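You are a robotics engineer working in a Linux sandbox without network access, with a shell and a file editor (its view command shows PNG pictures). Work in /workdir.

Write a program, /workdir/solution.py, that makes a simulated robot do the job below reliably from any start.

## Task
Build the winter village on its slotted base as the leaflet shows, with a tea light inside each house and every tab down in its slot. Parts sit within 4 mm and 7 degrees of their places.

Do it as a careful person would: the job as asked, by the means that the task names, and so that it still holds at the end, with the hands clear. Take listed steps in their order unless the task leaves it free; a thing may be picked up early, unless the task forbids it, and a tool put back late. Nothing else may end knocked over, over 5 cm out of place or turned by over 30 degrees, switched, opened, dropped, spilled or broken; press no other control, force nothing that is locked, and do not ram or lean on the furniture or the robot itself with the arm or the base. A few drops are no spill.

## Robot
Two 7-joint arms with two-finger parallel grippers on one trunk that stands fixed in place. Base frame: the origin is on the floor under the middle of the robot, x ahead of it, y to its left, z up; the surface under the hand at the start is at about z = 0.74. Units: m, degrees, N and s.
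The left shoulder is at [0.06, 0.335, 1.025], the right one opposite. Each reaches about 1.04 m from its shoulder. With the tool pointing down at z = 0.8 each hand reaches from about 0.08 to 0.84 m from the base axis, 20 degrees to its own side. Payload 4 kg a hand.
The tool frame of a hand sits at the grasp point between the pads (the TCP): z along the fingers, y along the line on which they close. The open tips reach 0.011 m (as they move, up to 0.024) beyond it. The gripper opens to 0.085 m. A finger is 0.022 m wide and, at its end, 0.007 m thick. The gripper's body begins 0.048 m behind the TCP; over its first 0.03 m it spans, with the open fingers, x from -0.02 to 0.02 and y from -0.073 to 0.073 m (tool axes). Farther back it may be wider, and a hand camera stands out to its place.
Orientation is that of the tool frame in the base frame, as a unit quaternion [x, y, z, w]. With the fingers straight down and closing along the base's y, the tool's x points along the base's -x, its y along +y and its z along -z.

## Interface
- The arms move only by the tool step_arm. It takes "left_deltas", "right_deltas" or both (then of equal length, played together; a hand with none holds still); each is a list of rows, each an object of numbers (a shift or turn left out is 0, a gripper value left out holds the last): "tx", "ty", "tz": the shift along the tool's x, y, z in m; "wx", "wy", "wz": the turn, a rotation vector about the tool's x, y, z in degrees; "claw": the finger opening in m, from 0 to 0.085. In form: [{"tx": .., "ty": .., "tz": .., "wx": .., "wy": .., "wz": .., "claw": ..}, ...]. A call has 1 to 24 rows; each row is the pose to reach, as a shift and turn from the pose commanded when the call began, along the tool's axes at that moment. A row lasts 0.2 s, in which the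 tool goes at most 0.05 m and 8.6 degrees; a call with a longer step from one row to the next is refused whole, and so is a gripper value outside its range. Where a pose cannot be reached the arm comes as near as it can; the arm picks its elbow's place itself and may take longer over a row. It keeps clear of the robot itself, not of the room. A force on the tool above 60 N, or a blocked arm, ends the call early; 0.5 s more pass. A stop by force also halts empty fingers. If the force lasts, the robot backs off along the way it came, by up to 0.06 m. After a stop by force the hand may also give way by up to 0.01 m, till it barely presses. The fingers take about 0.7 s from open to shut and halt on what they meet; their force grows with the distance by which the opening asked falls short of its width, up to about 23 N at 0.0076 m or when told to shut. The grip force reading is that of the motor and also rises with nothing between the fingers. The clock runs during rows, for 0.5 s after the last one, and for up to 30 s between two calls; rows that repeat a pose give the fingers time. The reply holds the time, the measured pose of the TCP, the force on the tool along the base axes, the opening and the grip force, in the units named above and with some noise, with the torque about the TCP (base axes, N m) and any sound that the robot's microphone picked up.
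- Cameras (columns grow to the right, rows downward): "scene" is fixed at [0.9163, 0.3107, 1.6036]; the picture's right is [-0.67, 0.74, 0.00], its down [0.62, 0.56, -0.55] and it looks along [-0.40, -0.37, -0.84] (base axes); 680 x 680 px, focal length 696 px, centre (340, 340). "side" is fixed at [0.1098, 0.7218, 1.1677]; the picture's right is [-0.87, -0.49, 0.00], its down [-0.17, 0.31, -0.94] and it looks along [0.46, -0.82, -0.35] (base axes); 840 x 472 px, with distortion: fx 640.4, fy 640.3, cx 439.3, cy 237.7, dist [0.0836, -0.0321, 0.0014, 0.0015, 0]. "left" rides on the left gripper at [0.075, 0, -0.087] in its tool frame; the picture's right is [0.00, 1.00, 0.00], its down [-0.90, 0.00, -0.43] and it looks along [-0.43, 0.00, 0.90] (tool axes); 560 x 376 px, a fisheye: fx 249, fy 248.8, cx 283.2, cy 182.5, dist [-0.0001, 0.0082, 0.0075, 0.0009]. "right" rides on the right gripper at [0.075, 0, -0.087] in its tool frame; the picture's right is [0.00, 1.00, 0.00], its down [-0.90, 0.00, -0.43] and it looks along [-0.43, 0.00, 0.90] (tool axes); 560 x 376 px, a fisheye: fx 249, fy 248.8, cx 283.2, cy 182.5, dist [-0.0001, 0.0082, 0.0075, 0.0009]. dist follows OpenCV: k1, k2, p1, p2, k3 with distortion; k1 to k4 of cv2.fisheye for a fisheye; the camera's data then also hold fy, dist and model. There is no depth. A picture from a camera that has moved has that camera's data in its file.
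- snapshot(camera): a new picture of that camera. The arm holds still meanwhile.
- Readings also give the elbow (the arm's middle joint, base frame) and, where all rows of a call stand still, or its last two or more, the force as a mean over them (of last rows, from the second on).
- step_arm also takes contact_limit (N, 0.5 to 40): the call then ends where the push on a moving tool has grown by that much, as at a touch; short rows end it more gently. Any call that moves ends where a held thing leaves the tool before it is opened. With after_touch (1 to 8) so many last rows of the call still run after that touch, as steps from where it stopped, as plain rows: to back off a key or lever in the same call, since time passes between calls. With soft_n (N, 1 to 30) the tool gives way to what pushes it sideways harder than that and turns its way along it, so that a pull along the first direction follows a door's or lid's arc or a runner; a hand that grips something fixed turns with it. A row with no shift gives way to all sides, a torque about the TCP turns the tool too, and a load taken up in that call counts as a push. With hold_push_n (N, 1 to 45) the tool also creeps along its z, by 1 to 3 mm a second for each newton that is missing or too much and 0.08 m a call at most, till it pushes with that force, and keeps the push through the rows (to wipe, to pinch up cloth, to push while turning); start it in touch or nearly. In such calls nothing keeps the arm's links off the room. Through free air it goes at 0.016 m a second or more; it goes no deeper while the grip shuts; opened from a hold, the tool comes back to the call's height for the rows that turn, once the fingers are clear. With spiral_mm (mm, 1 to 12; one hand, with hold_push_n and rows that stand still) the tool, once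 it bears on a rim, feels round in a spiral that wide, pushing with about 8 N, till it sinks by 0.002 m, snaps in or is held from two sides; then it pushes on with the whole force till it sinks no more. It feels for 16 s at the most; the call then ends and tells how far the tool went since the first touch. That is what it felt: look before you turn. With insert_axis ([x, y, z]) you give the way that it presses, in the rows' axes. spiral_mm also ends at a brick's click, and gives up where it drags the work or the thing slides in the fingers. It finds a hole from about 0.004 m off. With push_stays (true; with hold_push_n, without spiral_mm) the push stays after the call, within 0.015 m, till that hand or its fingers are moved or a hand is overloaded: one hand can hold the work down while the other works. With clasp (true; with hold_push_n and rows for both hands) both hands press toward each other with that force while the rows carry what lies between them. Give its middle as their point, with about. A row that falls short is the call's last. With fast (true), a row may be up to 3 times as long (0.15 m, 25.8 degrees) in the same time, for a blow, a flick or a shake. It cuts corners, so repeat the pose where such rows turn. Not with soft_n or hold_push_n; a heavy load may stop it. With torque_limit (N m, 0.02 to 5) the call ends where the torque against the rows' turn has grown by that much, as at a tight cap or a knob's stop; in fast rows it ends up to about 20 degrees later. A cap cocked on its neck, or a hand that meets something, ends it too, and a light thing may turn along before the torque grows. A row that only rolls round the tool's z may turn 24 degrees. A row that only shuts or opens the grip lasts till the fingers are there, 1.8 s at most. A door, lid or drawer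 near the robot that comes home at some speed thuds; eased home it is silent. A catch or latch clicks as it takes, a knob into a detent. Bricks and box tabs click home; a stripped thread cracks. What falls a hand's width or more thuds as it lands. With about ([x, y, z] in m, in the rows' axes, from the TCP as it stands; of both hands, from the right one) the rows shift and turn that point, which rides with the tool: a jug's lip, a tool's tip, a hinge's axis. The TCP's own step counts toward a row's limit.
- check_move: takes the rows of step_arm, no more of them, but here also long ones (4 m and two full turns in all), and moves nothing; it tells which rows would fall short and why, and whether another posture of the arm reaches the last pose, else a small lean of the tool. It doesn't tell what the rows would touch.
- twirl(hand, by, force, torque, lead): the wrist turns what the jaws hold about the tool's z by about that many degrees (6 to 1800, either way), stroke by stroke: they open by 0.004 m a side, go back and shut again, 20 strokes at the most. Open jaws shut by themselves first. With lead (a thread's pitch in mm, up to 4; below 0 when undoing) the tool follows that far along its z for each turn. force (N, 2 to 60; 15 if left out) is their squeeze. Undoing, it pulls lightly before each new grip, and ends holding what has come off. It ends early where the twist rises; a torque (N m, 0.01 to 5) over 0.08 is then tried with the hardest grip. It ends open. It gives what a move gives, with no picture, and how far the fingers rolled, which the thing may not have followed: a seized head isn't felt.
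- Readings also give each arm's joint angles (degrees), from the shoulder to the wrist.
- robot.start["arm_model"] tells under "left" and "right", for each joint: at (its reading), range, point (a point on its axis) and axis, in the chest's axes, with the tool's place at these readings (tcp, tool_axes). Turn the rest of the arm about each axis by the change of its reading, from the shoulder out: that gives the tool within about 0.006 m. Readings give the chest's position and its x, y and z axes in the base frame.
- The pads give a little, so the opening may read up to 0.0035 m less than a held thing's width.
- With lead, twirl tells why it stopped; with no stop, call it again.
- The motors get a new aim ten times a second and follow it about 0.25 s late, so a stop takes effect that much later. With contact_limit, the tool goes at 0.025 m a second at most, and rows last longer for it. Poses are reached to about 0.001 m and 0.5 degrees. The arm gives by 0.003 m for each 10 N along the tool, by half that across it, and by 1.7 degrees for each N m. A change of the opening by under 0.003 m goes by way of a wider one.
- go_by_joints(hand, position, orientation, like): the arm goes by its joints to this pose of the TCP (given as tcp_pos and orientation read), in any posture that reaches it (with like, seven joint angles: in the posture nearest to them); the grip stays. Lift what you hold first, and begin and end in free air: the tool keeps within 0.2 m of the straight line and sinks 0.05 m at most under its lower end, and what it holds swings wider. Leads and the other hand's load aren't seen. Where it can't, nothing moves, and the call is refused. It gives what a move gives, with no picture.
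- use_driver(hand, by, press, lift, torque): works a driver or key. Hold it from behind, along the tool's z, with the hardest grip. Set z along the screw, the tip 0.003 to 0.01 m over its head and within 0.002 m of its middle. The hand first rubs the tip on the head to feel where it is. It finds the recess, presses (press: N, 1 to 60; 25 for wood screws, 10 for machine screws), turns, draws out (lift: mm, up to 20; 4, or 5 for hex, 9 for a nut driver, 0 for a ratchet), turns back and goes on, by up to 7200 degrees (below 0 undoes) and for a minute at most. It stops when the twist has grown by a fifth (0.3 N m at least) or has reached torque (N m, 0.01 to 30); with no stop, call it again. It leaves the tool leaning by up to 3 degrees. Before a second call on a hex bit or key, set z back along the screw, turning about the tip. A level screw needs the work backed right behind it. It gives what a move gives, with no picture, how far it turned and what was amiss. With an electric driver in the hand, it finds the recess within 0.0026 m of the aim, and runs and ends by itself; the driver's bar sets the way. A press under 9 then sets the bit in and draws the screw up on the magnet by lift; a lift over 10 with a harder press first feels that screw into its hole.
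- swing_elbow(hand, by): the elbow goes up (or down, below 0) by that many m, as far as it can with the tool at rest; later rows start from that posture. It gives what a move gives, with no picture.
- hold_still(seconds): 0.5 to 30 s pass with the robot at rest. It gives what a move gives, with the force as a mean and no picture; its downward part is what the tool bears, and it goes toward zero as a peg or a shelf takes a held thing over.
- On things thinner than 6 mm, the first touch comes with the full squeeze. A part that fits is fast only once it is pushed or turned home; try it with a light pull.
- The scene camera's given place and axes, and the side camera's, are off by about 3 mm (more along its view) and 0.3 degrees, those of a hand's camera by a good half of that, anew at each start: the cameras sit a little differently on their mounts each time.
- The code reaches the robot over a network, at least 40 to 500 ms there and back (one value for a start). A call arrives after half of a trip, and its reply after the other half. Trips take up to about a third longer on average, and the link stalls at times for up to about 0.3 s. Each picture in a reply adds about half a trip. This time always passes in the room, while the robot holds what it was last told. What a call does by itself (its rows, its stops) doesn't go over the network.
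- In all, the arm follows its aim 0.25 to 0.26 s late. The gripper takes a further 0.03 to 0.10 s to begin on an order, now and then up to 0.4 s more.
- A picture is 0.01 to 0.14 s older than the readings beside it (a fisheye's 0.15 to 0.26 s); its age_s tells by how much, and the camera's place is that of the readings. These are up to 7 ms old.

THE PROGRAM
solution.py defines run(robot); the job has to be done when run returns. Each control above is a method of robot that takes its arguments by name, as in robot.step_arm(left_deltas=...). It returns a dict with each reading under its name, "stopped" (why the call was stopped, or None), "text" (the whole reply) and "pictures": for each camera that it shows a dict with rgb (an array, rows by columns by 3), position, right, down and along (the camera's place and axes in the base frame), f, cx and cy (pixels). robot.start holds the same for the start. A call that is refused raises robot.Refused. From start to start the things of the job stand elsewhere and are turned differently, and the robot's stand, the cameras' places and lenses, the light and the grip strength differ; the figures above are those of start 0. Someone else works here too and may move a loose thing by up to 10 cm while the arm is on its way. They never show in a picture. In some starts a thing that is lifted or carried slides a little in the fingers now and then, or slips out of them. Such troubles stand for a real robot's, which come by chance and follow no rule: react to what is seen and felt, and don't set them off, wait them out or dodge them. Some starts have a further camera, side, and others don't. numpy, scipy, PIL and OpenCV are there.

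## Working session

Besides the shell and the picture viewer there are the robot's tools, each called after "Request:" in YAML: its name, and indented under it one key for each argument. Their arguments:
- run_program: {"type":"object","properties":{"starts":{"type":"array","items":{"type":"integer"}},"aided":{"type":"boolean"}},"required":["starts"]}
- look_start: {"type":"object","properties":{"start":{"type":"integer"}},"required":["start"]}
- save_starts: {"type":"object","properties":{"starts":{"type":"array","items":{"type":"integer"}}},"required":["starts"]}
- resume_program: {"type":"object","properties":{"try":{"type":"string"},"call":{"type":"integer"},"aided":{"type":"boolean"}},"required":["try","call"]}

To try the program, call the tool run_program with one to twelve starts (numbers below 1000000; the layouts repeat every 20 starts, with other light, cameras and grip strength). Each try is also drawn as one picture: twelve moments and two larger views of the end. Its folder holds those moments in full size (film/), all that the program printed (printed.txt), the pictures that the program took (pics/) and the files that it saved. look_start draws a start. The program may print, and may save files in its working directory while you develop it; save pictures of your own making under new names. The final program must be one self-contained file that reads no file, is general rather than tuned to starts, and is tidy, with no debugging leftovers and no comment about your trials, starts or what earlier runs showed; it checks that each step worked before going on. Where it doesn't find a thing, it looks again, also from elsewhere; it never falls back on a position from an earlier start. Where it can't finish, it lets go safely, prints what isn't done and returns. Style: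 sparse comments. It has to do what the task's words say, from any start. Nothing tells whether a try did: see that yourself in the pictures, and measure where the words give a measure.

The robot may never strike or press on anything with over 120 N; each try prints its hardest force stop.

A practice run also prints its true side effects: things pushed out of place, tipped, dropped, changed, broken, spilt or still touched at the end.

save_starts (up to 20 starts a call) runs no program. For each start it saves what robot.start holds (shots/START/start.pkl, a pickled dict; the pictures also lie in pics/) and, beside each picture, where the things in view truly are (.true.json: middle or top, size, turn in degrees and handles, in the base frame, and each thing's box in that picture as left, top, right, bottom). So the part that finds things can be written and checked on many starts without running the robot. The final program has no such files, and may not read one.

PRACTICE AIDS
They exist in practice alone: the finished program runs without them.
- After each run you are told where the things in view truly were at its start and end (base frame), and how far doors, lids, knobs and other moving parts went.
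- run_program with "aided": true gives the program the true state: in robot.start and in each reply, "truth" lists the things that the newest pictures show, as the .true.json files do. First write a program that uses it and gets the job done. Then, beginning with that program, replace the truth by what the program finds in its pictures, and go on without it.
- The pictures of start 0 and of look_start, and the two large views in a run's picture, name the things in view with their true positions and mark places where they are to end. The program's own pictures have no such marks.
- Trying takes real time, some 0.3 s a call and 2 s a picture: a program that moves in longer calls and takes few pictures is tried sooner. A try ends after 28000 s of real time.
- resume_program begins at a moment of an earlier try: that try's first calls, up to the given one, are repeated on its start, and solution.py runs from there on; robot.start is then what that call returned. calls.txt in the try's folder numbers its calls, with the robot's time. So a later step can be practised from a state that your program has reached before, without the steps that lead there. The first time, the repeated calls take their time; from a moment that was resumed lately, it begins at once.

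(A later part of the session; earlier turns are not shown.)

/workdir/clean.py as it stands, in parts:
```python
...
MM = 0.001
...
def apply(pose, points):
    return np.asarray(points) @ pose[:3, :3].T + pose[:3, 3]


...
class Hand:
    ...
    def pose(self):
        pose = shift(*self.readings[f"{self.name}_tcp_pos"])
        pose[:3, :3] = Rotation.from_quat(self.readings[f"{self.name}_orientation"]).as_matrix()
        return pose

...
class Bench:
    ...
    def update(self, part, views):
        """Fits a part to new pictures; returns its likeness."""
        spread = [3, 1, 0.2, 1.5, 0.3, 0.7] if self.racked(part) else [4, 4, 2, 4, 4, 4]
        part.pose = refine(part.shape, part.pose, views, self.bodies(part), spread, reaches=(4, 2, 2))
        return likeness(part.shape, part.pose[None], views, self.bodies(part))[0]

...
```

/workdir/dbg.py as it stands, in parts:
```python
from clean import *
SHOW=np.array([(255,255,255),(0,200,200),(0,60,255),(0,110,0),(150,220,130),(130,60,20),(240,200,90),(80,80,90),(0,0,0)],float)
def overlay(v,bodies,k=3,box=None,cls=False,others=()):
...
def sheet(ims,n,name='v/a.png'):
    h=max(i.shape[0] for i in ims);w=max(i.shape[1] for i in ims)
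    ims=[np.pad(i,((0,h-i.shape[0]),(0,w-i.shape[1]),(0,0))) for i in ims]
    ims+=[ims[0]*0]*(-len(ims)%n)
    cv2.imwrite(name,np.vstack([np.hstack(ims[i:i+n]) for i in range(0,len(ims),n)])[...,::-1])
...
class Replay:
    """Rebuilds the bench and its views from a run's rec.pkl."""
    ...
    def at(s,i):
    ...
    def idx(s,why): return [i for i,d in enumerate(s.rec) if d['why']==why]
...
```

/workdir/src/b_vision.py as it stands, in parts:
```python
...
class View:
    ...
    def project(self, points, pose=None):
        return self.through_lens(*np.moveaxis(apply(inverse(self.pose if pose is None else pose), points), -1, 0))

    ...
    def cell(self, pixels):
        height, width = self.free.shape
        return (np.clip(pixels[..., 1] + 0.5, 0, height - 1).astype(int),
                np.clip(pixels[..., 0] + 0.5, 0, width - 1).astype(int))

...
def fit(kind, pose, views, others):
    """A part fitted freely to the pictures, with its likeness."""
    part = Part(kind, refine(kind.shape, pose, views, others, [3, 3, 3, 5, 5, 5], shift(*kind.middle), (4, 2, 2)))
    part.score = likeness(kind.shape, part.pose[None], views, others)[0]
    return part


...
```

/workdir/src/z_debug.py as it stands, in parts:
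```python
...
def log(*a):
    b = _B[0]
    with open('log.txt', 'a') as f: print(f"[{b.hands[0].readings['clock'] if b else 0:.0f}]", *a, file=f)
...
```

Request:
run_program:
  starts: [60,61,62,63,64,65,66,67,68,69]
  aided: false

```text
start 60: the program ran to its end; ended at 1447 s after 838 calls; force stops 0; side effects: none; picture: runs/016_start60/film.png
truly, at the start (base frame, m): blue gable wall middle [0.661, 0.21, 0.783], turned -90.0 degrees; blue side wall middle [0.601, -0.33, 0.772], turned -90.0 degrees; blue gable wall middle [0.542, -0.23, 0.783], turned -90.0 degrees; blue side wall middle [0.661, 0.31, 0.772], turned -90.0 degrees; blue chimney roof middle [0.452, -0.107, 0.771], turned 146.0 degrees; battery tea light middle [0.357, 0.192, 0.76], turned 62.0 degrees; teal gable wall middle [0.602, -0.23, 0.794], turned -90.0 degrees; teal side wall middle [0.541, 0.21, 0.781], turned -90.0 degrees; teal gable wall middle [0.662, -0.33, 0.794], turned -90.0 degrees; teal side wall middle [0.541, 0.31, 0.781], turned -90.0 degrees; teal chimney roof middle [0.457, 0.076, 0.774], turned 33.0 degrees; battery tea light middle [0.434, -0.023, 0.764], turned 153.0 degrees; tall fir foot middle [0.662, -0.23, 0.788], turned -90.0 degrees; tall fir crown middle [0.6, 0.21, 0.792], turned -90.0 degrees; short fir foot middle [0.601, 0.31, 0.778], turned -90.0 degrees; short fir crown middle [0.54, -0.33, 0.78], turned -90.0 degrees
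truly, at the end (base frame, m): blue gable wall middle [0.631, 0.042, 0.79], turned -90.0 degrees; blue side wall middle [0.608, 0.069, 0.779], turned -180.0 degrees; blue gable wall middle [0.584, 0.042, 0.79], turned -90.0 degrees; blue side wall middle [0.608, 0.016, 0.779], turned 0.0 degrees; blue chimney roof middle [0.608, 0.042, 0.822], turned 90.0 degrees; battery tea light middle [0.607, -0.054, 0.778], turned -10.0 degrees; teal gable wall middle [0.631, -0.054, 0.801], turned -90.0 degrees; teal side wall middle [0.608, -0.08, 0.788], turned 0.0 degrees; teal gable wall middle [0.584, -0.054, 0.801], turned -89.0 degrees; teal side wall middle [0.607, -0.027, 0.788], turned 0.0 degrees; teal chimney roof middle [0.609, -0.054, 0.841], turned -90.0 degrees; battery tea light middle [0.608, 0.042, 0.778], turned 147.0 degrees; tall fir foot middle [0.606, -0.13, 0.795], turned -90.0 degrees; tall fir crown middle [0.606, -0.13, 0.81], turned 0.0 degrees; short fir foot middle [0.597, 0.112, 0.785], turned -90.0 degrees; short fir crown middle [0.597, 0.112, 0.798], turned -180.0 degrees
Setback: the fingers met something on the way to the tea light.
The village is built.

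start 61: the program ran to its end; ended at 1397 s after 812 calls; force stops 0; side effects: none; picture: runs/016_start61/film.png
truly, at the start (base frame, m): blue gable wall middle [0.511, 0.36, 0.783], turned -90.0 degrees; blue side wall middle [0.451, -0.18, 0.772], turned -90.0 degrees; blue gable wall middle [0.391, -0.08, 0.783], turned -90.0 degrees; blue side wall middle [0.511, 0.46, 0.772], turned -90.0 degrees; blue chimney roof middle [0.285, 0.0, 0.771], turned -90.0 degrees; battery tea light middle [0.28, -0.147, 0.764], turned -31.0 degrees; teal gable wall middle [0.452, -0.08, 0.794], turned -90.0 degrees; teal side wall middle [0.391, 0.36, 0.781], turned -90.0 degrees; teal gable wall middle [0.512, -0.18, 0.794], turned -90.0 degrees; teal side wall middle [0.391, 0.46, 0.781], turned -90.0 degrees; teal chimney roof middle [0.26, 0.446, 0.774], turned 80.0 degrees; battery tea light middle [0.211, 0.028, 0.76], turned -141.0 degrees; tall fir foot middle [0.512, -0.08, 0.788], turned -90.0 degrees; tall fir crown middle [0.45, 0.36, 0.792], turned -90.0 degrees; short fir foot middle [0.451, 0.46, 0.778], turned -90.0 degrees; short fir crown middle [0.39, -0.18, 0.78], turned -90.0 degrees
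truly, at the end (base frame, m): blue gable wall middle [0.481, 0.192, 0.79], turned -90.0 degrees; blue side wall middle [0.458, 0.219, 0.779], turned 180.0 degrees; blue gable wall middle [0.434, 0.192, 0.79], turned -90.0 degrees; blue side wall middle [0.458, 0.166, 0.779], turned 0.0 degrees; blue chimney roof middle [0.457, 0.192, 0.822], turned -90.0 degrees; battery tea light middle [0.457, 0.097, 0.778], turned -22.0 degrees; teal gable wall middle [0.481, 0.096, 0.802], turned -90.0 degrees; teal side wall middle [0.457, 0.07, 0.788], turned 0.0 degrees; teal gable wall middle [0.434, 0.096, 0.801], turned -90.0 degrees; teal side wall middle [0.458, 0.123, 0.788], turned 0.0 degrees; teal chimney roof middle [0.458, 0.096, 0.841], turned 90.0 degrees; battery tea light middle [0.457, 0.191, 0.778], turned -36.0 degrees; tall fir foot middle [0.455, 0.02, 0.795], turned -90.0 degrees; tall fir crown middle [0.455, 0.02, 0.81], turned 0.0 degrees; short fir foot middle [0.447, 0.262, 0.785], turned -90.0 degrees; short fir crown middle [0.447, 0.262, 0.798], turned 0.0 degrees
The village is built.

start 62: the program ran to its end; ended at 1896 s after 1081 calls; force stops 0; side effects: none; picture: runs/016_start62/film.png
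truly, at the start (base frame, m): blue gable wall middle [0.561, 0.31, 0.783], turned -90.0 degrees; blue side wall middle [0.501, -0.23, 0.772], turned -90.0 degrees; blue gable wall middle [0.442, -0.13, 0.783], turned -90.0 degrees; blue side wall middle [0.561, 0.41, 0.772], turned -90.0 degrees; blue chimney roof middle [0.313, -0.081, 0.771], turned 89.0 degrees; battery tea light middle [0.339, 0.306, 0.764], turned 164.0 degrees; teal gable wall middle [0.502, -0.13, 0.794], turned -90.0 degrees; teal side wall middle [0.441, 0.31, 0.781], turned -90.0 degrees; teal gable wall middle [0.562, -0.23, 0.794], turned -90.0 degrees; teal side wall middle [0.441, 0.41, 0.781], turned -90.0 degrees; teal chimney roof middle [0.353, 0.164, 0.774], turned -37.0 degrees; battery tea light middle [0.614, -0.004, 0.761], turned 160.0 degrees; tall fir foot middle [0.562, -0.13, 0.788], turned -90.0 degrees; tall fir crown middle [0.5, 0.31, 0.792], turned -90.0 degrees; short fir foot middle [0.501, 0.41, 0.778], turned -90.0 degrees; short fir crown middle [0.44, -0.23, 0.78], turned -90.0 degrees
truly, at the end (base frame, m): blue gable wall middle [0.531, 0.142, 0.79], turned -90.0 degrees; blue side wall middle [0.508, 0.169, 0.779], turned -180.0 degrees; blue gable wall middle [0.484, 0.142, 0.79], turned -90.0 degrees; blue side wall middle [0.508, 0.116, 0.779], turned 0.0 degrees; blue chimney roof middle [0.508, 0.142, 0.822], turned 90.0 degrees; battery tea light middle [0.507, 0.046, 0.778], turned 162.0 degrees; teal gable wall middle [0.531, 0.046, 0.801], turned -90.0 degrees; teal side wall middle [0.508, 0.02, 0.788], turned 1.0 degrees; teal gable wall middle [0.484, 0.046, 0.801], turned -90.0 degrees; teal side wall middle [0.507, 0.073, 0.788],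 turned 0.0 degrees; teal chimney roof middle [0.508, 0.046, 0.841], turned -90.0 degrees; battery tea light middle [0.508, 0.142, 0.778], turned -175.0 degrees; tall fir foot middle [0.506, -0.03, 0.795], turned -90.0 degrees; tall fir crown middle [0.506, -0.03, 0.81], turned 0.0 degrees; short fir foot middle [0.497, 0.213, 0.785], turned -90.0 degrees; short fir crown middle [0.497, 0.213, 0.798], turned 0.0 degrees
Setback: the fingers did not close on the teal roof.
Setback: the short fir crown did not go down into its place.
Setback: the bear is not where it was.
Setback: no bear is to be seen.
Setback: no bear is to be seen.
The village is built.

start 63: the program ran to its end; ended at 1799 s after 1033 calls; force stops 0; side effects: none; picture: runs/016_start63/film.png
truly, at the start (base frame, m): blue gable wall middle [0.511, 0.31, 0.783], turned -90.0 degrees; blue side wall middle [0.451, -0.23, 0.772], turned -90.0 degrees; blue gable wall middle [0.392, -0.13, 0.783], turned -90.0 degrees; blue side wall middle [0.511, 0.41, 0.772], turned -90.0 degrees; blue chimney roof middle [0.239, 0.028, 0.769], turned 22.0 degrees; battery tea light middle [0.285, -0.142, 0.764], turned 11.0 degrees; teal gable wall middle [0.452, -0.13, 0.794], turned -90.0 degrees; teal side wall middle [0.391, 0.31, 0.781], turned -90.0 degrees; teal gable wall middle [0.512, -0.23, 0.794], turned -90.0 degrees; teal side wall middle [0.391, 0.41, 0.781], turned -90.0 degrees; teal chimney roof middle [0.274, 0.193, 0.774], turned 150.0 degrees; battery tea light middle [0.283, 0.305, 0.764], turned -21.0 degrees; tall fir foot middle [0.512, -0.13, 0.788], turned -90.0 degrees; tall fir crown middle [0.45, 0.31, 0.792], turned -90.0 degrees; short fir foot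 middle [0.451, 0.41, 0.778], turned -90.0 degrees; short fir crown middle [0.39, -0.23, 0.78], turned -90.0 degrees
truly, at the end (base frame, m): blue gable wall middle [0.481, 0.142, 0.79], turned -90.0 degrees; blue side wall middle [0.457, 0.168, 0.779], turned 180.0 degrees; blue gable wall middle [0.434, 0.142, 0.79], turned -90.0 degrees; blue side wall middle [0.457, 0.115, 0.779], turned 0.0 degrees; blue chimney roof middle [0.459, 0.142, 0.822], turned 90.0 degrees; battery tea light middle [0.458, 0.046, 0.778], turned 12.0 degrees; teal gable wall middle [0.481, 0.046, 0.801], turned -90.0 degrees; teal side wall middle [0.457, 0.019, 0.788], turned 0.0 degrees; teal gable wall middle [0.434, 0.046, 0.801], turned -90.0 degrees; teal side wall middle [0.457, 0.072, 0.788], turned 0.0 degrees; teal chimney roof middle [0.458, 0.046, 0.841], turned -90.0 degrees; battery tea light middle [0.457, 0.142, 0.778], turned -95.0 degrees; tall fir foot middle [0.456, -0.031, 0.795], turned 90.0 degrees; tall fir crown middle [0.456, -0.031, 0.81], turned 0.0 degrees; short fir foot middle [0.448, 0.212, 0.785], turned 90.0 degrees; short fir crown middle [0.448, 0.212, 0.798], turned 180.0 degrees
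Setback: the tea light slipped out of the fingers.
Setback: the teal gable wall met something over its place.
Setback: the short fir foot slipped out of the fingers.
Setback: the fingers did not close on the short fir foot.
Setback: the tall fir foot slipped out of the fingers.
The village is built.

start 64: the program ran to its end; ended at 2125 s after 1130 calls; force stops 0; side effects: none; picture: runs/016_start64/film.png
truly, at the start (base frame, m): blue gable wall middle [0.561, 0.26, 0.783], turned -90.0 degrees; blue side wall middle [0.501, -0.28, 0.772], turned -90.0 degrees; blue gable wall middle [0.441, -0.18, 0.783], turned -90.0 degrees; blue side wall middle [0.561, 0.36, 0.772], turned -90.0 degrees; blue chimney roof middle [0.319, -0.262, 0.771], turned 31.0 degrees; battery tea light middle [0.304, 0.316, 0.764], turned -96.0 degrees; teal gable wall middle [0.502, -0.18, 0.794], turned -90.0 degrees; teal side wall middle [0.441, 0.26, 0.781], turned -90.0 degrees; teal gable wall middle [0.562, -0.28, 0.794], turned -90.0 degrees; teal side wall middle [0.441, 0.36, 0.781], turned -90.0 degrees; teal chimney roof middle [0.356, 0.064, 0.774], turned 102.0 degrees; battery tea light middle [0.283, 0.082, 0.764], turned -107.0 degrees; tall fir foot middle [0.562, -0.18, 0.788], turned -90.0 degrees; tall fir crown middle [0.5, 0.26, 0.792], turned -90.0 degrees; short fir foot middle [0.501, 0.36, 0.778], turned -90.0 degrees; short fir crown middle [0.44, -0.28, 0.78], turned -90.0 degrees
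truly, at the end (base frame, m): blue gable wall middle [0.531, 0.091, 0.79], turned -90.0 degrees; blue side wall middle [0.508, 0.118, 0.779], turned -180.0 degrees; blue gable wall middle [0.484, 0.091, 0.79], turned -91.0 degrees; blue side wall middle [0.508, 0.065, 0.779], turned 0.0 degrees; blue chimney roof middle [0.508, 0.091, 0.822], turned 90.0 degrees; battery tea light middle [0.508, -0.004, 0.778], turned -104.0 degrees; teal gable wall middle [0.531, -0.005, 0.801], turned -90.0 degrees; teal side wall middle [0.508, -0.031, 0.788], turned 0.0 degrees; teal gable wall middle [0.484, -0.004, 0.801], turned -90.0 degrees; teal side wall middle [0.508, 0.022, 0.788], turned 0.0 degrees; teal chimney roof middle [0.509, -0.005, 0.841], turned 90.0 degrees; battery tea light middle [0.508, 0.091, 0.778], turned -72.0 degrees; tall fir foot middle [0.506, -0.081, 0.795], turned -90.0 degrees; tall fir crown middle [0.506, -0.081, 0.81], turned 0.0 degrees; short fir foot middle [0.497, 0.161, 0.785], turned -90.0 degrees; short fir crown middle [0.497, 0.162, 0.798], turned -180.0 degrees
Setback: the tea light slipped out of the fingers.
Setback: the short fir foot slipped out of the fingers.
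Setback: the fingers did not close on the short fir foot.
Setback: the fingers did not close on the short fir foot.
Setback: the bear slipped out of the fingers.
The village is built.

start 65: the program ran to its end; ended at 1691 s after 897 calls; force stops 0; side effects: none; picture: runs/016_start65/film.png
truly, at the start (base frame, m): blue gable wall middle [0.561, 0.31, 0.783], turned -90.0 degrees; blue side wall middle [0.501, -0.23, 0.772], turned -90.0 degrees; blue gable wall middle [0.441, -0.13, 0.783], turned -90.0 degrees; blue side wall middle [0.561, 0.41, 0.772], turned -90.0 degrees; blue chimney roof middle [0.292, -0.021, 0.771], turned 121.0 degrees; battery tea light middle [0.309, -0.143, 0.764], turned -40.0 degrees; teal gable wall middle [0.502, -0.13, 0.794], turned -90.0 degrees; teal side wall middle [0.441, 0.31, 0.781], turned -90.0 degrees; teal gable wall middle [0.562, -0.23, 0.794], turned -90.0 degrees; teal side wall middle [0.441, 0.41, 0.781], turned -90.0 degrees; teal chimney roof middle [0.326, 0.159, 0.774], turned 67.0 degrees; battery tea light middle [0.283, 0.301, 0.764], turned -77.0 degrees; tall fir foot middle [0.562, -0.13, 0.788], turned -90.0 degrees; tall fir crown middle [0.5, 0.31, 0.792], turned -90.0 degrees; short fir foot middle [0.501, 0.41, 0.778], turned -90.0 degrees; short fir crown middle [0.44, -0.23, 0.78], turned -90.0 degrees
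truly, at the end (base frame, m): blue gable wall middle [0.531, 0.143, 0.79], turned -90.0 degrees; blue side wall middle [0.508, 0.169, 0.779], turned 0.0 degrees; blue gable wall middle [0.484, 0.143, 0.79], turned -90.0 degrees; blue side wall middle [0.508, 0.116, 0.779], turned 0.0 degrees; blue chimney roof middle [0.509, 0.143, 0.822], turned 90.0 degrees; battery tea light middle [0.508, 0.046, 0.778], turned -119.0 degrees; teal gable wall middle [0.531, 0.046, 0.801], turned -90.0 degrees; teal side wall middle [0.508, 0.02, 0.788], turned 0.0 degrees; teal gable wall middle [0.484, 0.046, 0.801], turned -90.0 degrees; teal side wall middle [0.508, 0.073, 0.788], turned 0.0 degrees; teal chimney roof middle [0.508, 0.046, 0.841], turned 90.0 degrees; battery tea light middle [0.508, 0.143, 0.778], turned -112.0 degrees; tall fir foot middle [0.505, -0.03, 0.795], turned -90.0 degrees; tall fir crown middle [0.505, -0.029, 0.81], turned 0.0 degrees; short fir foot middle [0.498, 0.212, 0.785], turned -90.0 degrees; short fir crown middle [0.498, 0.212, 0.798], turned 0.0 degrees
Setback: the tea light slipped out of the fingers.
Setback: the blue side wall did not go down into its place.
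Setback: the short fir crown did not go down into its place.
The village is built.

start 66: the program ran to its end; ended at 1435 s after 814 calls; force stops 0; side effects: none; picture: runs/016_start66/film.png
truly, at the start (base frame, m): blue gable wall middle [0.561, 0.31, 0.783], turned -90.0 degrees; blue side wall middle [0.501, -0.23, 0.772], turned -90.0 degrees; blue gable wall middle [0.441, -0.13, 0.783], turned -90.0 degrees; blue side wall middle [0.561, 0.41, 0.772], turned -90.0 degrees; blue chimney roof middle [0.353, 0.035, 0.771], turned -43.0 degrees; battery tea light middle [0.36, 0.224, 0.764], turned 121.0 degrees; teal gable wall middle [0.502, -0.13, 0.794], turned -90.0 degrees; teal side wall middle [0.441, 0.31, 0.781], turned -90.0 degrees; teal gable wall middle [0.562, -0.23, 0.794], turned -90.0 degrees; teal side wall middle [0.441, 0.41, 0.781], turned -90.0 degrees; teal chimney roof middle [0.284, 0.207, 0.774], turned 103.0 degrees; battery tea light middle [0.26, 0.022, 0.76], turned -144.0 degrees; tall fir foot middle [0.562, -0.13, 0.788], turned -90.0 degrees; tall fir crown middle [0.5, 0.31, 0.792], turned -90.0 degrees; short fir foot middle [0.501, 0.41, 0.778], turned -90.0 degrees; short fir crown middle [0.44, -0.23, 0.78], turned -90.0 degrees
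truly, at the end (base frame, m): blue gable wall middle [0.53, 0.142, 0.79], turned -90.0 degrees; blue side wall middle [0.507, 0.168, 0.779], turned 180.0 degrees; blue gable wall middle [0.483, 0.142, 0.79], turned -90.0 degrees; blue side wall middle [0.507, 0.115, 0.779], turned 0.0 degrees; blue chimney roof middle [0.508, 0.142, 0.822], turned 90.0 degrees; battery tea light middle [0.507, 0.141, 0.778], turned 161.0 degrees; teal gable wall middle [0.53, 0.046, 0.801], turned -90.0 degrees; teal side wall middle [0.507, 0.019, 0.788], turned 0.0 degrees; teal gable wall middle [0.484, 0.046, 0.801], turned -90.0 degrees; teal side wall middle [0.507, 0.072, 0.788], turned 0.0 degrees; teal chimney roof middle [0.506, 0.046, 0.841], turned 90.0 degrees; battery tea light middle [0.507, 0.045, 0.778], turned -57.0 degrees; tall fir foot middle [0.506, -0.031, 0.795], turned -90.0 degrees; tall fir crown middle [0.506, -0.031, 0.81], turned 0.0 degrees; short fir foot middle [0.497, 0.212, 0.785], turned -90.0 degrees; short fir crown middle [0.497, 0.212, 0.798], turned 0.0 degrees
The village is built.

start 67: the program ran to its end; ended at 1729 s after 941 calls; force stops 0; side effects: none; picture: runs/016_start67/film.png
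truly, at the start (base frame, m): blue gable wall middle [0.561, 0.16, 0.783], turned -90.0 degrees; blue side wall middle [0.501, -0.38, 0.772], turned -90.0 degrees; blue gable wall middle [0.442, -0.28, 0.783], turned -90.0 degrees; blue side wall middle [0.561, 0.26, 0.772], turned -90.0 degrees; blue chimney roof middle [0.293, -0.282, 0.767], turned 8.0 degrees; battery tea light middle [0.37, -0.125, 0.764], turned -116.0 degrees; teal gable wall middle [0.502, -0.28, 0.794], turned -90.0 degrees; teal side wall middle [0.441, 0.16, 0.781], turned -90.0 degrees; teal gable wall middle [0.562, -0.38, 0.794], turned -90.0 degrees; teal side wall middle [0.441, 0.26, 0.781], turned -90.0 degrees; teal chimney roof middle [0.327, 0.053, 0.774], turned 93.0 degrees; battery tea light middle [0.307, 0.175, 0.764], turned 77.0 degrees; tall fir foot middle [0.562, -0.28, 0.788], turned -90.0 degrees; tall fir crown middle [0.5, 0.16, 0.792], turned -90.0 degrees; short fir foot middle [0.501, 0.26, 0.778], turned -90.0 degrees; short fir crown middle [0.44, -0.38, 0.78], turned -90.0 degrees
truly, at the end (base frame, m): blue gable wall middle [0.531, -0.008, 0.79], turned -89.0 degrees; blue side wall middle [0.507, 0.018, 0.779], turned -179.0 degrees; blue gable wall middle [0.484, -0.008, 0.79], turned -90.0 degrees; blue side wall middle [0.508, -0.035, 0.779], turned 0.0 degrees; blue chimney roof middle [0.507, -0.008, 0.822], turned 90.0 degrees; battery tea light middle [0.507, -0.008, 0.778], turned -148.0 degrees; teal gable wall middle [0.531, -0.104, 0.801], turned -90.0 degrees; teal side wall middle [0.507, -0.13, 0.788], turned 0.0 degrees; teal gable wall middle [0.484, -0.104, 0.801], turned -90.0 degrees; teal side wall middle [0.508, -0.078, 0.788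], turned 0.0 degrees; teal chimney roof middle [0.508, -0.104, 0.841], turned 90.0 degrees; battery tea light middle [0.508, -0.104, 0.778], turned 57.0 degrees; tall fir foot middle [0.506, -0.18, 0.795], turned -90.0 degrees; tall fir crown middle [0.506, -0.18, 0.81], turned 0.0 degrees; short fir foot middle [0.497, 0.062, 0.785], turned 90.0 degrees; short fir crown middle [0.497, 0.063, 0.798], turned -179.0 degrees
Setback: the fingers did not close on the tea light.
Setback: the short fir foot slipped out of the fingers.
Setback: the short fir foot slipped out of the fingers.
The village is built.

start 68: the program ran to its end; ended at 1834 s after 1041 calls; force stops 0; side effects: none; picture: runs/016_start68/film.png
truly, at the start (base frame, m): blue gable wall middle [0.561, 0.16, 0.783], turned -90.0 degrees; blue side wall middle [0.501, -0.38, 0.772], turned -90.0 degrees; blue gable wall middle [0.442, -0.28, 0.783], turned -90.0 degrees; blue side wall middle [0.561, 0.26, 0.772], turned -90.0 degrees; blue chimney roof middle [0.383, -0.373, 0.771], turned -83.0 degrees; battery tea light middle [0.286, 0.087, 0.764], turned 3.0 degrees; teal gable wall middle [0.502, -0.28, 0.794], turned -90.0 degrees; teal side wall middle [0.441, 0.16, 0.781], turned -90.0 degrees; teal gable wall middle [0.562, -0.38, 0.794], turned -90.0 degrees; teal side wall middle [0.441, 0.26, 0.781], turned -90.0 degrees; teal chimney roof middle [0.293, -0.179, 0.774], turned 36.0 degrees; battery tea light middle [0.281, 0.17, 0.764], turned 48.0 degrees; tall fir foot middle [0.562, -0.28, 0.788], turned -90.0 degrees; tall fir crown middle [0.5, 0.16, 0.792], turned -90.0 degrees; short fir foot middle [0.501, 0.26, 0.778], turned -90.0 degrees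; short fir crown middle [0.44, -0.38, 0.78], turned -90.0 degrees
truly, at the end (base frame, m): blue gable wall middle [0.531, -0.008, 0.79], turned -90.0 degrees; blue side wall middle [0.507, 0.019, 0.779], turned -180.0 degrees; blue gable wall middle [0.484, -0.008, 0.79], turned -90.0 degrees; blue side wall middle [0.507, -0.034, 0.779], turned 0.0 degrees; blue chimney roof middle [0.507, -0.008, 0.822], turned -90.0 degrees; battery tea light middle [0.508, -0.008, 0.778], turned 49.0 degrees; teal gable wall middle [0.53, -0.104, 0.801], turned -90.0 degrees; teal side wall middle [0.507, -0.13, 0.788], turned 0.0 degrees; teal gable wall middle [0.484, -0.104, 0.801], turned -90.0 degrees; teal side wall middle [0.507, -0.077, 0.788], turned 0.0 degrees; teal chimney roof middle [0.507, -0.104, 0.841], turned -90.0 degrees; battery tea light middle [0.507, -0.103, 0.778], turned 19.0 degrees; tall fir foot middle [0.505, -0.179, 0.795], turned -90.0 degrees; tall fir crown middle [0.506, -0.179, 0.81], turned 0.0 degrees; short fir foot middle [0.497, 0.062, 0.785], turned -90.0 degrees; short fir crown middle [0.498, 0.062, 0.798], turned 180.0 degrees
Setback: the bear is not where it was.
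Setback: no bear is to be seen.
The village is built.

start 69: the program ran to its end; ended at 1793 s after 897 calls; force stops 0; side effects: none; picture: runs/016_start69/film.png
truly, at the start (base frame, m): blue gable wall middle [0.561, 0.26, 0.783], turned -90.0 degrees; blue side wall middle [0.501, -0.28, 0.772], turned -90.0 degrees; blue gable wall middle [0.442, -0.18, 0.783], turned -90.0 degrees; blue side wall middle [0.561, 0.36, 0.772], turned -90.0 degrees; blue chimney roof middle [0.297, -0.208, 0.771], turned 56.0 degrees; battery tea light middle [0.258, -0.064, 0.76], turned 84.0 degrees; teal gable wall middle [0.502, -0.18, 0.794], turned -90.0 degrees; teal side wall middle [0.441, 0.26, 0.781], turned -90.0 degrees; teal gable wall middle [0.562, -0.28, 0.794], turned -90.0 degrees; teal side wall middle [0.441, 0.36, 0.781], turned -90.0 degrees; teal chimney roof middle [0.281, 0.167, 0.77], turned -31.0 degrees; battery tea light middle [0.303, 0.257, 0.764], turned 60.0 degrees; tall fir foot middle [0.562, -0.18, 0.788], turned -90.0 degrees; tall fir crown middle [0.5, 0.26, 0.792], turned -90.0 degrees; short fir foot middle [0.501, 0.36, 0.778], turned -90.0 degrees; short fir crown middle [0.44, -0.28, 0.78], turned -90.0 degrees
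truly, at the end (base frame, m): blue gable wall middle [0.531, 0.092, 0.79], turned -90.0 degrees; blue side wall middle [0.507, 0.118, 0.779], turned -180.0 degrees; blue gable wall middle [0.484, 0.092, 0.79], turned -89.0 degrees; blue side wall middle [0.507, 0.065, 0.779], turned 0.0 degrees; blue chimney roof middle [0.506, 0.092, 0.822], turned 90.0 degrees; battery tea light middle [0.507, -0.005, 0.778], turned -28.0 degrees; teal gable wall middle [0.531, -0.004, 0.801], turned -90.0 degrees; teal side wall middle [0.508, -0.031, 0.788], turned 0.0 degrees; teal gable wall middle [0.484, -0.005, 0.801], turned -90.0 degrees; teal side wall middle [0.508, 0.022, 0.788], turned 0.0 degrees; teal chimney roof middle [0.508, -0.004, 0.841], turned -90.0 degrees; battery tea light middle [0.508, 0.092, 0.778], turned 17.0 degrees; tall fir foot middle [0.506, -0.081, 0.795], turned -90.0 degrees; tall fir crown middle [0.506, -0.081, 0.81], turned 0.0 degrees; short fir foot middle [0.497, 0.162, 0.785], turned -90.0 degrees; short fir crown middle [0.498, 0.162, 0.798], turned -180.0 degrees
Setback: the tall fir crown did not go down into its place.
The village is built.
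```

```bash
cd /workdir; cp -r src bak4; cat > ends.py <<'E'
from dbg import *
import sys,glob,json
ims=[]
for run in sorted(glob.glob('runs/'+sys.argv[1]+'_*')):
    F=sorted(glob.glob(run+'/pics/*.png'),key=lambda f:int(f.split('/')[-1].split('_')[0]))
    im=cv2.imread(run+'/film.png')[...,::-1];print(run,im.shape,F[-1])
E
python3 ends.py 016 | head -2
```

```text
runs/016_start60 (1000, 1280, 3) runs/016_start60/pics/893_right.png
runs/016_start61 (1000, 1280, 3) runs/016_start61/pics/864_right.png
```

View /workdir/runs/016_start62/film.png

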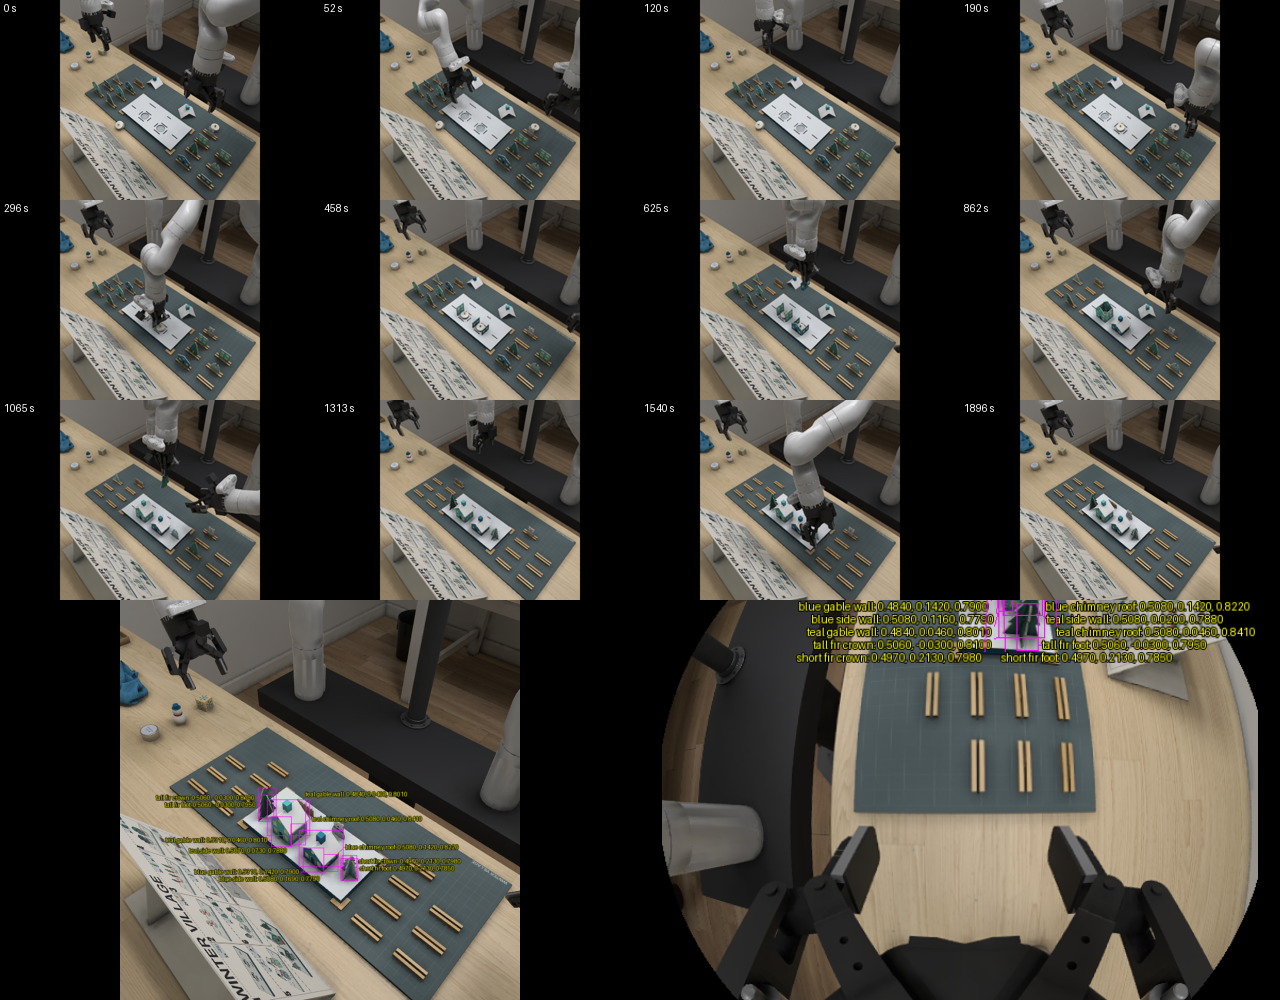

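```bash
cd /workdir; for s in 62 63 65 69; do echo == $s; grep -B7 -A4 -E 'did not go down|met something over' runs/016_start$s/log.txt | grep -v -E 'check_move|STEP|update|placed' | cut -c1-130; done; for s in 0 1 2 3 4 5 6 7 8 9; do grep -E '(update|placed) bear' runs/016_start6$s/log.txt | awk '{printf "%s %s; ", $2, $4}'; echo; done
```

```text
== 62
[1130]   closed left call 646 cost 2.1 w 3.0/2.6  [90.  0. -1.] [-0.4  0.  -0.4  0.  -0.2  0. ]
[1142]   inspect [ 0.7 -0.   0.3 -0.  -0.1  0. ] 0.57
[1164]   feel [ 0.4  0.1 52.6] -> [-0.2  0.3  6.3]
[1167]   wiggle [-0.3  0.6  5.9] [-3.0, -0.6, 6.5]
[1168]   feel [-0.3  0.6  5.9] -> [-0.3  0.6  6.2]
[1171]   wiggle [-0.5  0.7  6. ] [-1.4, 0.1, 8.1]
[1174] TROUBLE in seat call 669 : the short fir crown did not go down into its place
[1185]   inspect [-0.3 -0.   0.4  0.   0.1  0. ] 0.53
[1207]   feel [ 0.3 -0.3 51.9] -> [ 0.5 -0.4  0.5]
== 63
[736]   feel [-0.4 -0.1 12.6] -> [-0.1 -0.1  0. ]
[768]   closed right call 450 cost 0.0 w 3.0/2.8  [-90.   0.   3.] [ 0.1  0.   1.3  0.  -0.   0. ]
[779]   inspect [ 0.2  0.1 -3.6  0.  -0.2 -0. ] 0.78
[789]   feel [ 0.7 -2.4 29.8] -> [ 0.3 -2.5 16.7]
[789] TROUBLE in seat call 462 : the teal gable wall met something over its place
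[801]   inspect [ 0.7  0.  -5.8 -0.  -0.3 -0. ] 0.75
[821]   feel [ 0.   0.8 12.7] -> [-0.7  0.1 -0.2]
== 65
[425]   closed right call 215 cost 0.2 w 3.0/3.0  [-90.  -0.   3.] [ 0.2  0.   0.8  0.  -0.2 -0. ]
[444]   inspect [ 0.1 -0.  -0.2  0.  -0.3 -0. ] 0.82
[465]   feel [ 1.6 -0.3 12.5] -> [1.2 0.6 9.7]
[468]   wiggle [1.2 1.3 9.1] [-3.0, -3.3, 7.6]
[469]   feel [1.2 1.3 9.1] -> [1.2 1.2 9.2]
[472]   wiggle [1.1 1.2 8.8] [-4.2, -3.3, 7.0]
[474] TROUBLE in seat call 242 : the blue side wall did not go down into its place
[486]   inspect [-0.3 -0.   0.2 -0.   0.1 -0. ] 0.80
[508]   feel [-0.2 -0.1 12.8] -> [ 0.2 -0.3 -0.1]
--
[1309]   closed left call 694 cost 2.1 w 3.0/2.6  [90.  0. -0.] [ 0.5  0.  -0.6  0.   0.1  0. ]
[1322]   inspect [-0.   0.  -0.1  0.  -0.1  0. ] 0.58
[1348]   feel [-0.   1.2 52. ] -> [ 0.4 -0.2  4.3]
[1351]   wiggle [-0.   0.2  4.1] [-2.5, 0.8, 8.1]
[1352]   feel [-0.   0.2  4.1] -> [0.3 0.5 4.2]
[1355]   wiggle [-0.   0.6  4. ] [-2.8, 0.9, 9.0]
[1359] TROUBLE in seat call 719 : the short fir crown did not go down into its place
[1370]   inspect [-0.5 -0.  -3.8 -0.  -0.1  0. ] 0.57
[1396]   feel [-0.2  0.2 52.4] -> [-0.7  0.8  0.3]
== 69
[1483]   closed left call 740 cost 1.9 w 3.0/2.7  [90. -0.  1.] [0.9 0.  0.4 0.  0.1 0. ]
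[1496]   inspect [ 0.4 -0.   0.4 -0.   0.   0. ] 0.74
[1520]   feel [ 0.1 -0.1 70.5] -> [-1.3  0.3 35. ]
[1523]   wiggle [-2.4  0.9 34.7] [0.2, -1.0, 8.5]
[1525]   feel [-2.4  0.9 34.7] -> [-3.1  0.1 35.2]
[1528]   wiggle [-1.9 -0.8 34.7] [0.0, -0.1, 7.2]
[1531] TROUBLE in seat call 763 : the tall fir crown did not go down into its place
[1543]   inspect [-0.1 -0.  -0.  -0.   0.2  0. ] 0.72
[1572]   feel [-0.2  0.3 71. ] -> [-0.3  1.5 -0. ]
update 0.36; update 0.52; placed 0.72; placed 0.44; 
update 0.25; update 0.56; placed 0.69; placed 0.40; 
update 0.26; update 0.32; update 0.48; placed 0.67; placed 0.44; 
update 0.33; update 0.44; placed 0.68; placed 0.41; 
update 0.36; update 0.53; update 0.56; placed 0.71; placed 0.44; 
update 0.35; update 0.53; placed 0.69; placed 0.51; 
update 0.58; placed 0.74; placed 0.48; 
update 0.27; update 0.44; placed 0.72; placed 0.43; 
update 0.27; update 0.36; update 0.42; placed 0.68; placed 0.44; 
update 0.30; update 0.33; placed 0.70; placed 0.50; 
```

```bash
cd /workdir; cat > e1.py <<'E'
from dbg import *
ims=[]
SHOW2=np.array([(255,255,255),(0,200,200),(0,60,255),(0,110,0),(150,220,130),(130,60,20),(240,200,90),(255,120,0),(80,80,90),(0,0,0)],float)
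import dbg;dbg.SHOW=SHOW2
for run in ('016_start62','016_start68','016_start61'):
    R=Replay(run);n=int([l for l in open(f'runs/{run}/log.txt') if 'STEP bear' in l][0].split()[-1])
    I=[i for i,d in enumerate(R.rec) if d['n']>n][:2]+R.idx('inspect')[-2:-1]
    for i in I:
        v=R.at(i);p=[p for p in R.b.parts if p.kind.name=='bear'][0]
        for c in (0,1): ims.append(cv2.resize(overlay(v,[p],5,(p.centre,45),cls=c),(320,320),interpolation=cv2.INTER_AREA))
sheet(ims,6)
E
sed -i 's/(240,200,90),(80,80,90)/(240,200,90),(255,120,0),(80,80,90)/' dbg.py; python3 e1.py
```

```text
(no output)
```

View /workdir/v/a.png

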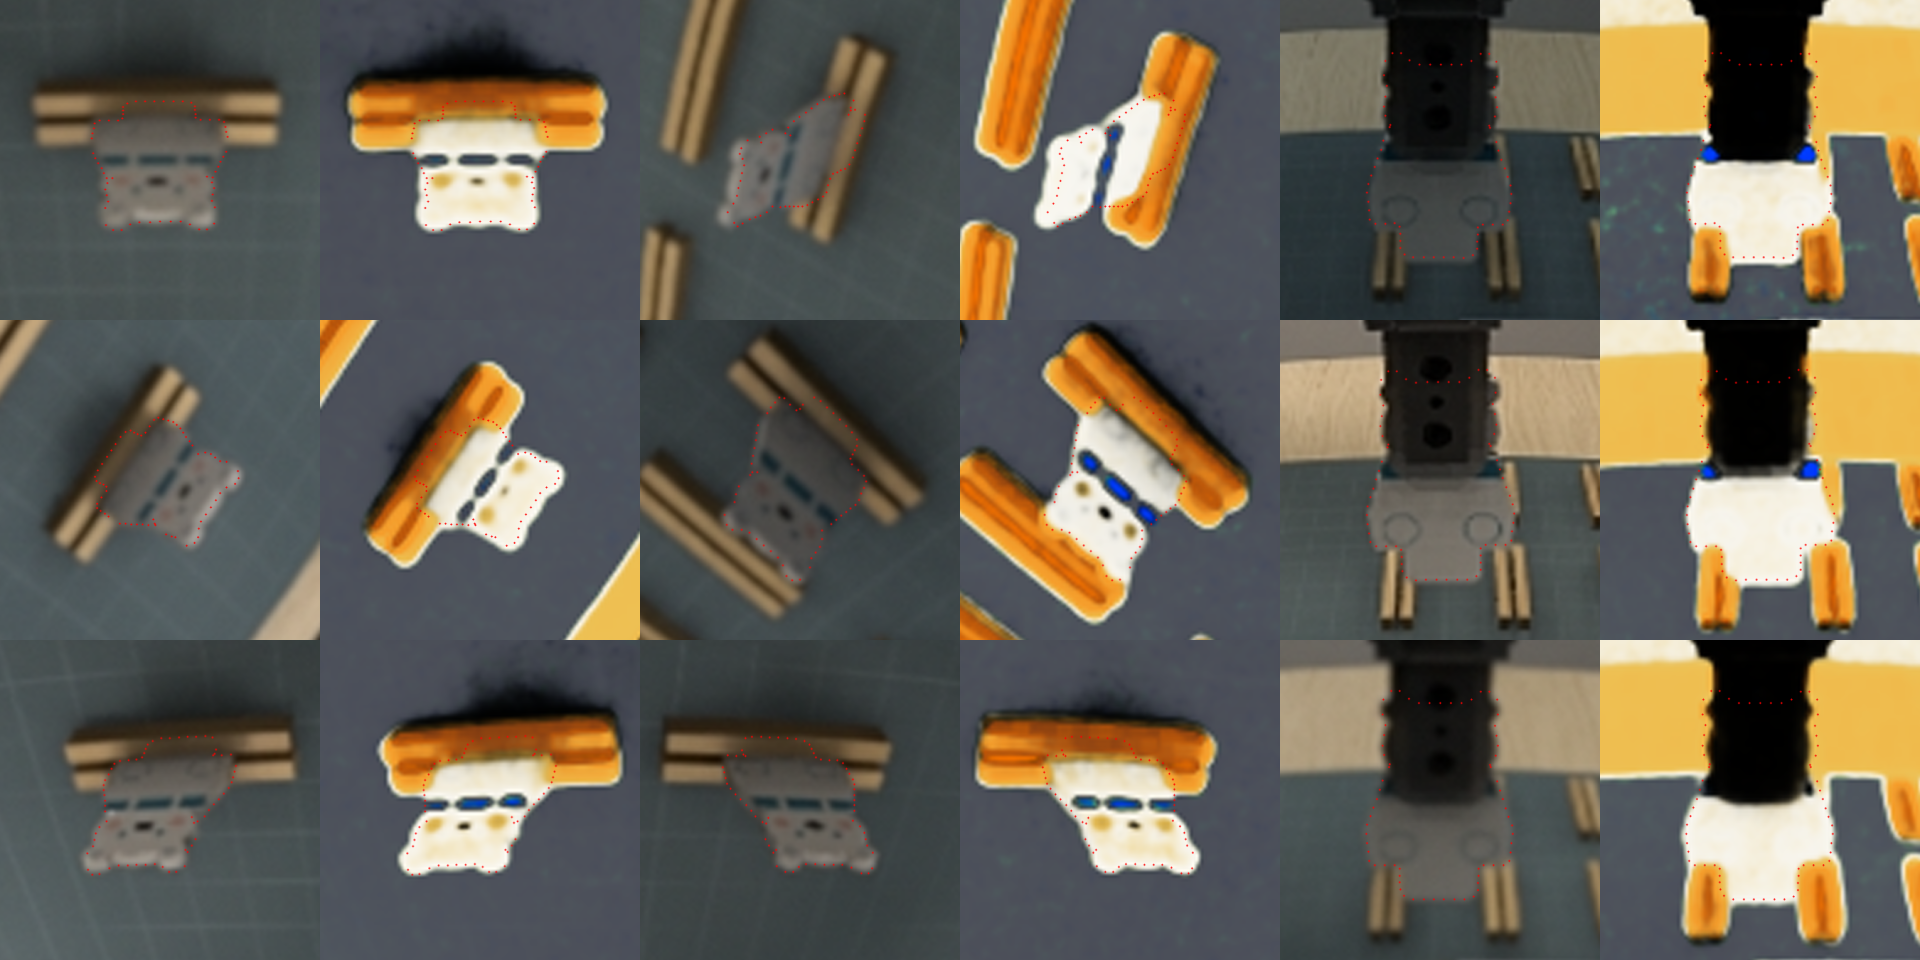

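```bash
cd /workdir; cat > e1.py <<'E'
from dbg import *
R=Replay('015_start51');ims=[];k=R.kinds['bear']
us,zs=np.meshgrid(np.arange(-25,25,.1),np.arange(65,-5,-.1))
acc=[]
for n in (2283,2324,2366,2409,2451):
    I=[i for i,d in enumerate(R.rec) if d['n']<=n][-2:];views=[R.at(i) for i in I];P=[p for p in R.b.parts if p.kind is k]
    if not P: continue
    p=fit(k,P[0].pose,views,[]);p=fit(k,p.pose,views,[]);s=np.sign(p.pose[2,1])
    for v in views:
        px=v.project(apply(p.pose,np.stack([us,0*us+1.5*s,zs],-1)*MM)).astype(np.float32)
        im=cv2.remap(v.rgb,px,None,cv2.INTER_CUBIC);acc+= [im,im[:,::-1]]
im=np.mean(acc,0).astype(np.uint8);im2=im.copy()
for z in range(0,61,5): cv2.line(im2,(0,650-10*z),(500,650-10*z),(0,255,0),1);cv2.putText(im2,str(z),(0,650-10*z),0,.4,(255,255,0))
for u in range(-20,21,5): cv2.line(im2,(250+10*u,0),(250+10*u,700),(0,255,0),1)
cv2.polylines(im,[np.int32(k.outline*(10,-10)+(250,650))],True,(255,0,0),1)
sheet([im,im2],2)
F=[]
for s in range(60,70):
    run=f'016_start{s}';R=Replay(run);k=R.kinds['bear']
    i0=R.idx('inspect')[-2]
    for I in ([i0-2,i0-1],[i0+3,i0+4]):
        views=[R.at(i) for i in I];P=[p for p in R.b.parts if p.kind is k];R.b.update(P[0],views)
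        for v in views:
            pts=apply(P[0].pose,np.array([(u,0,34.5) for u in (-10.5,-2,2,10.5)])*MM);pts+=np.sign((v.eye-pts[0])@P[0].pose[:3,1])*P[0].pose[:3,1]*.0015
            l=np.log(v.tones[v.cell(v.project(pts))]**2-.01);F.append(np.c_[l[:,0]-l[:,1],l[:,2]-l[:,1],l[:,1]].mean(0))
F=np.array(F).reshape(10,4,3);print(F.reshape(10,12))
E
python3 e1.py
```

```text
[[-0.34  0.1  -1.14 -0.22  0.02 -1.07 -0.44  0.13 -1.31 -0.34  0.12 -0.98]
 [-0.19  0.02 -1.06 -0.26  0.02 -1.14 -0.37  0.12 -1.23 -0.35  0.13 -1.05]
 [-0.17  0.04 -0.94 -0.15 -0.01 -1.06 -0.21  0.07 -1.12 -0.25  0.1  -1.13]
 [-0.31  0.03 -1.22 -0.13 -0.   -1.05 -0.37  0.11 -1.23 -0.32  0.12 -1.04]
 [-0.37  0.11 -1.09 -0.13  0.   -1.05 -0.5   0.14 -1.37 -0.37  0.13 -1.06]
 [-0.26  0.02 -1.15 -0.5   0.11 -1.33 -0.5   0.13 -1.29 -0.33  0.13 -1.08]
 [-0.33  0.06 -1.18 -0.66  0.16 -1.44 -0.53  0.15 -1.28 -0.44  0.15 -1.1 ]
 [-0.17 -0.   -1.02 -0.24  0.05 -1.08 -0.49  0.14 -1.27 -0.27  0.11 -0.97]
 [-0.15  0.01 -1.05 -0.2   0.05 -1.09 -0.21  0.09 -0.95 -0.3   0.1  -1.21]
 [-0.17  0.   -1.   -0.13  0.01 -0.91 -0.44  0.12 -1.31 -0.29  0.11 -1.  ]]
```

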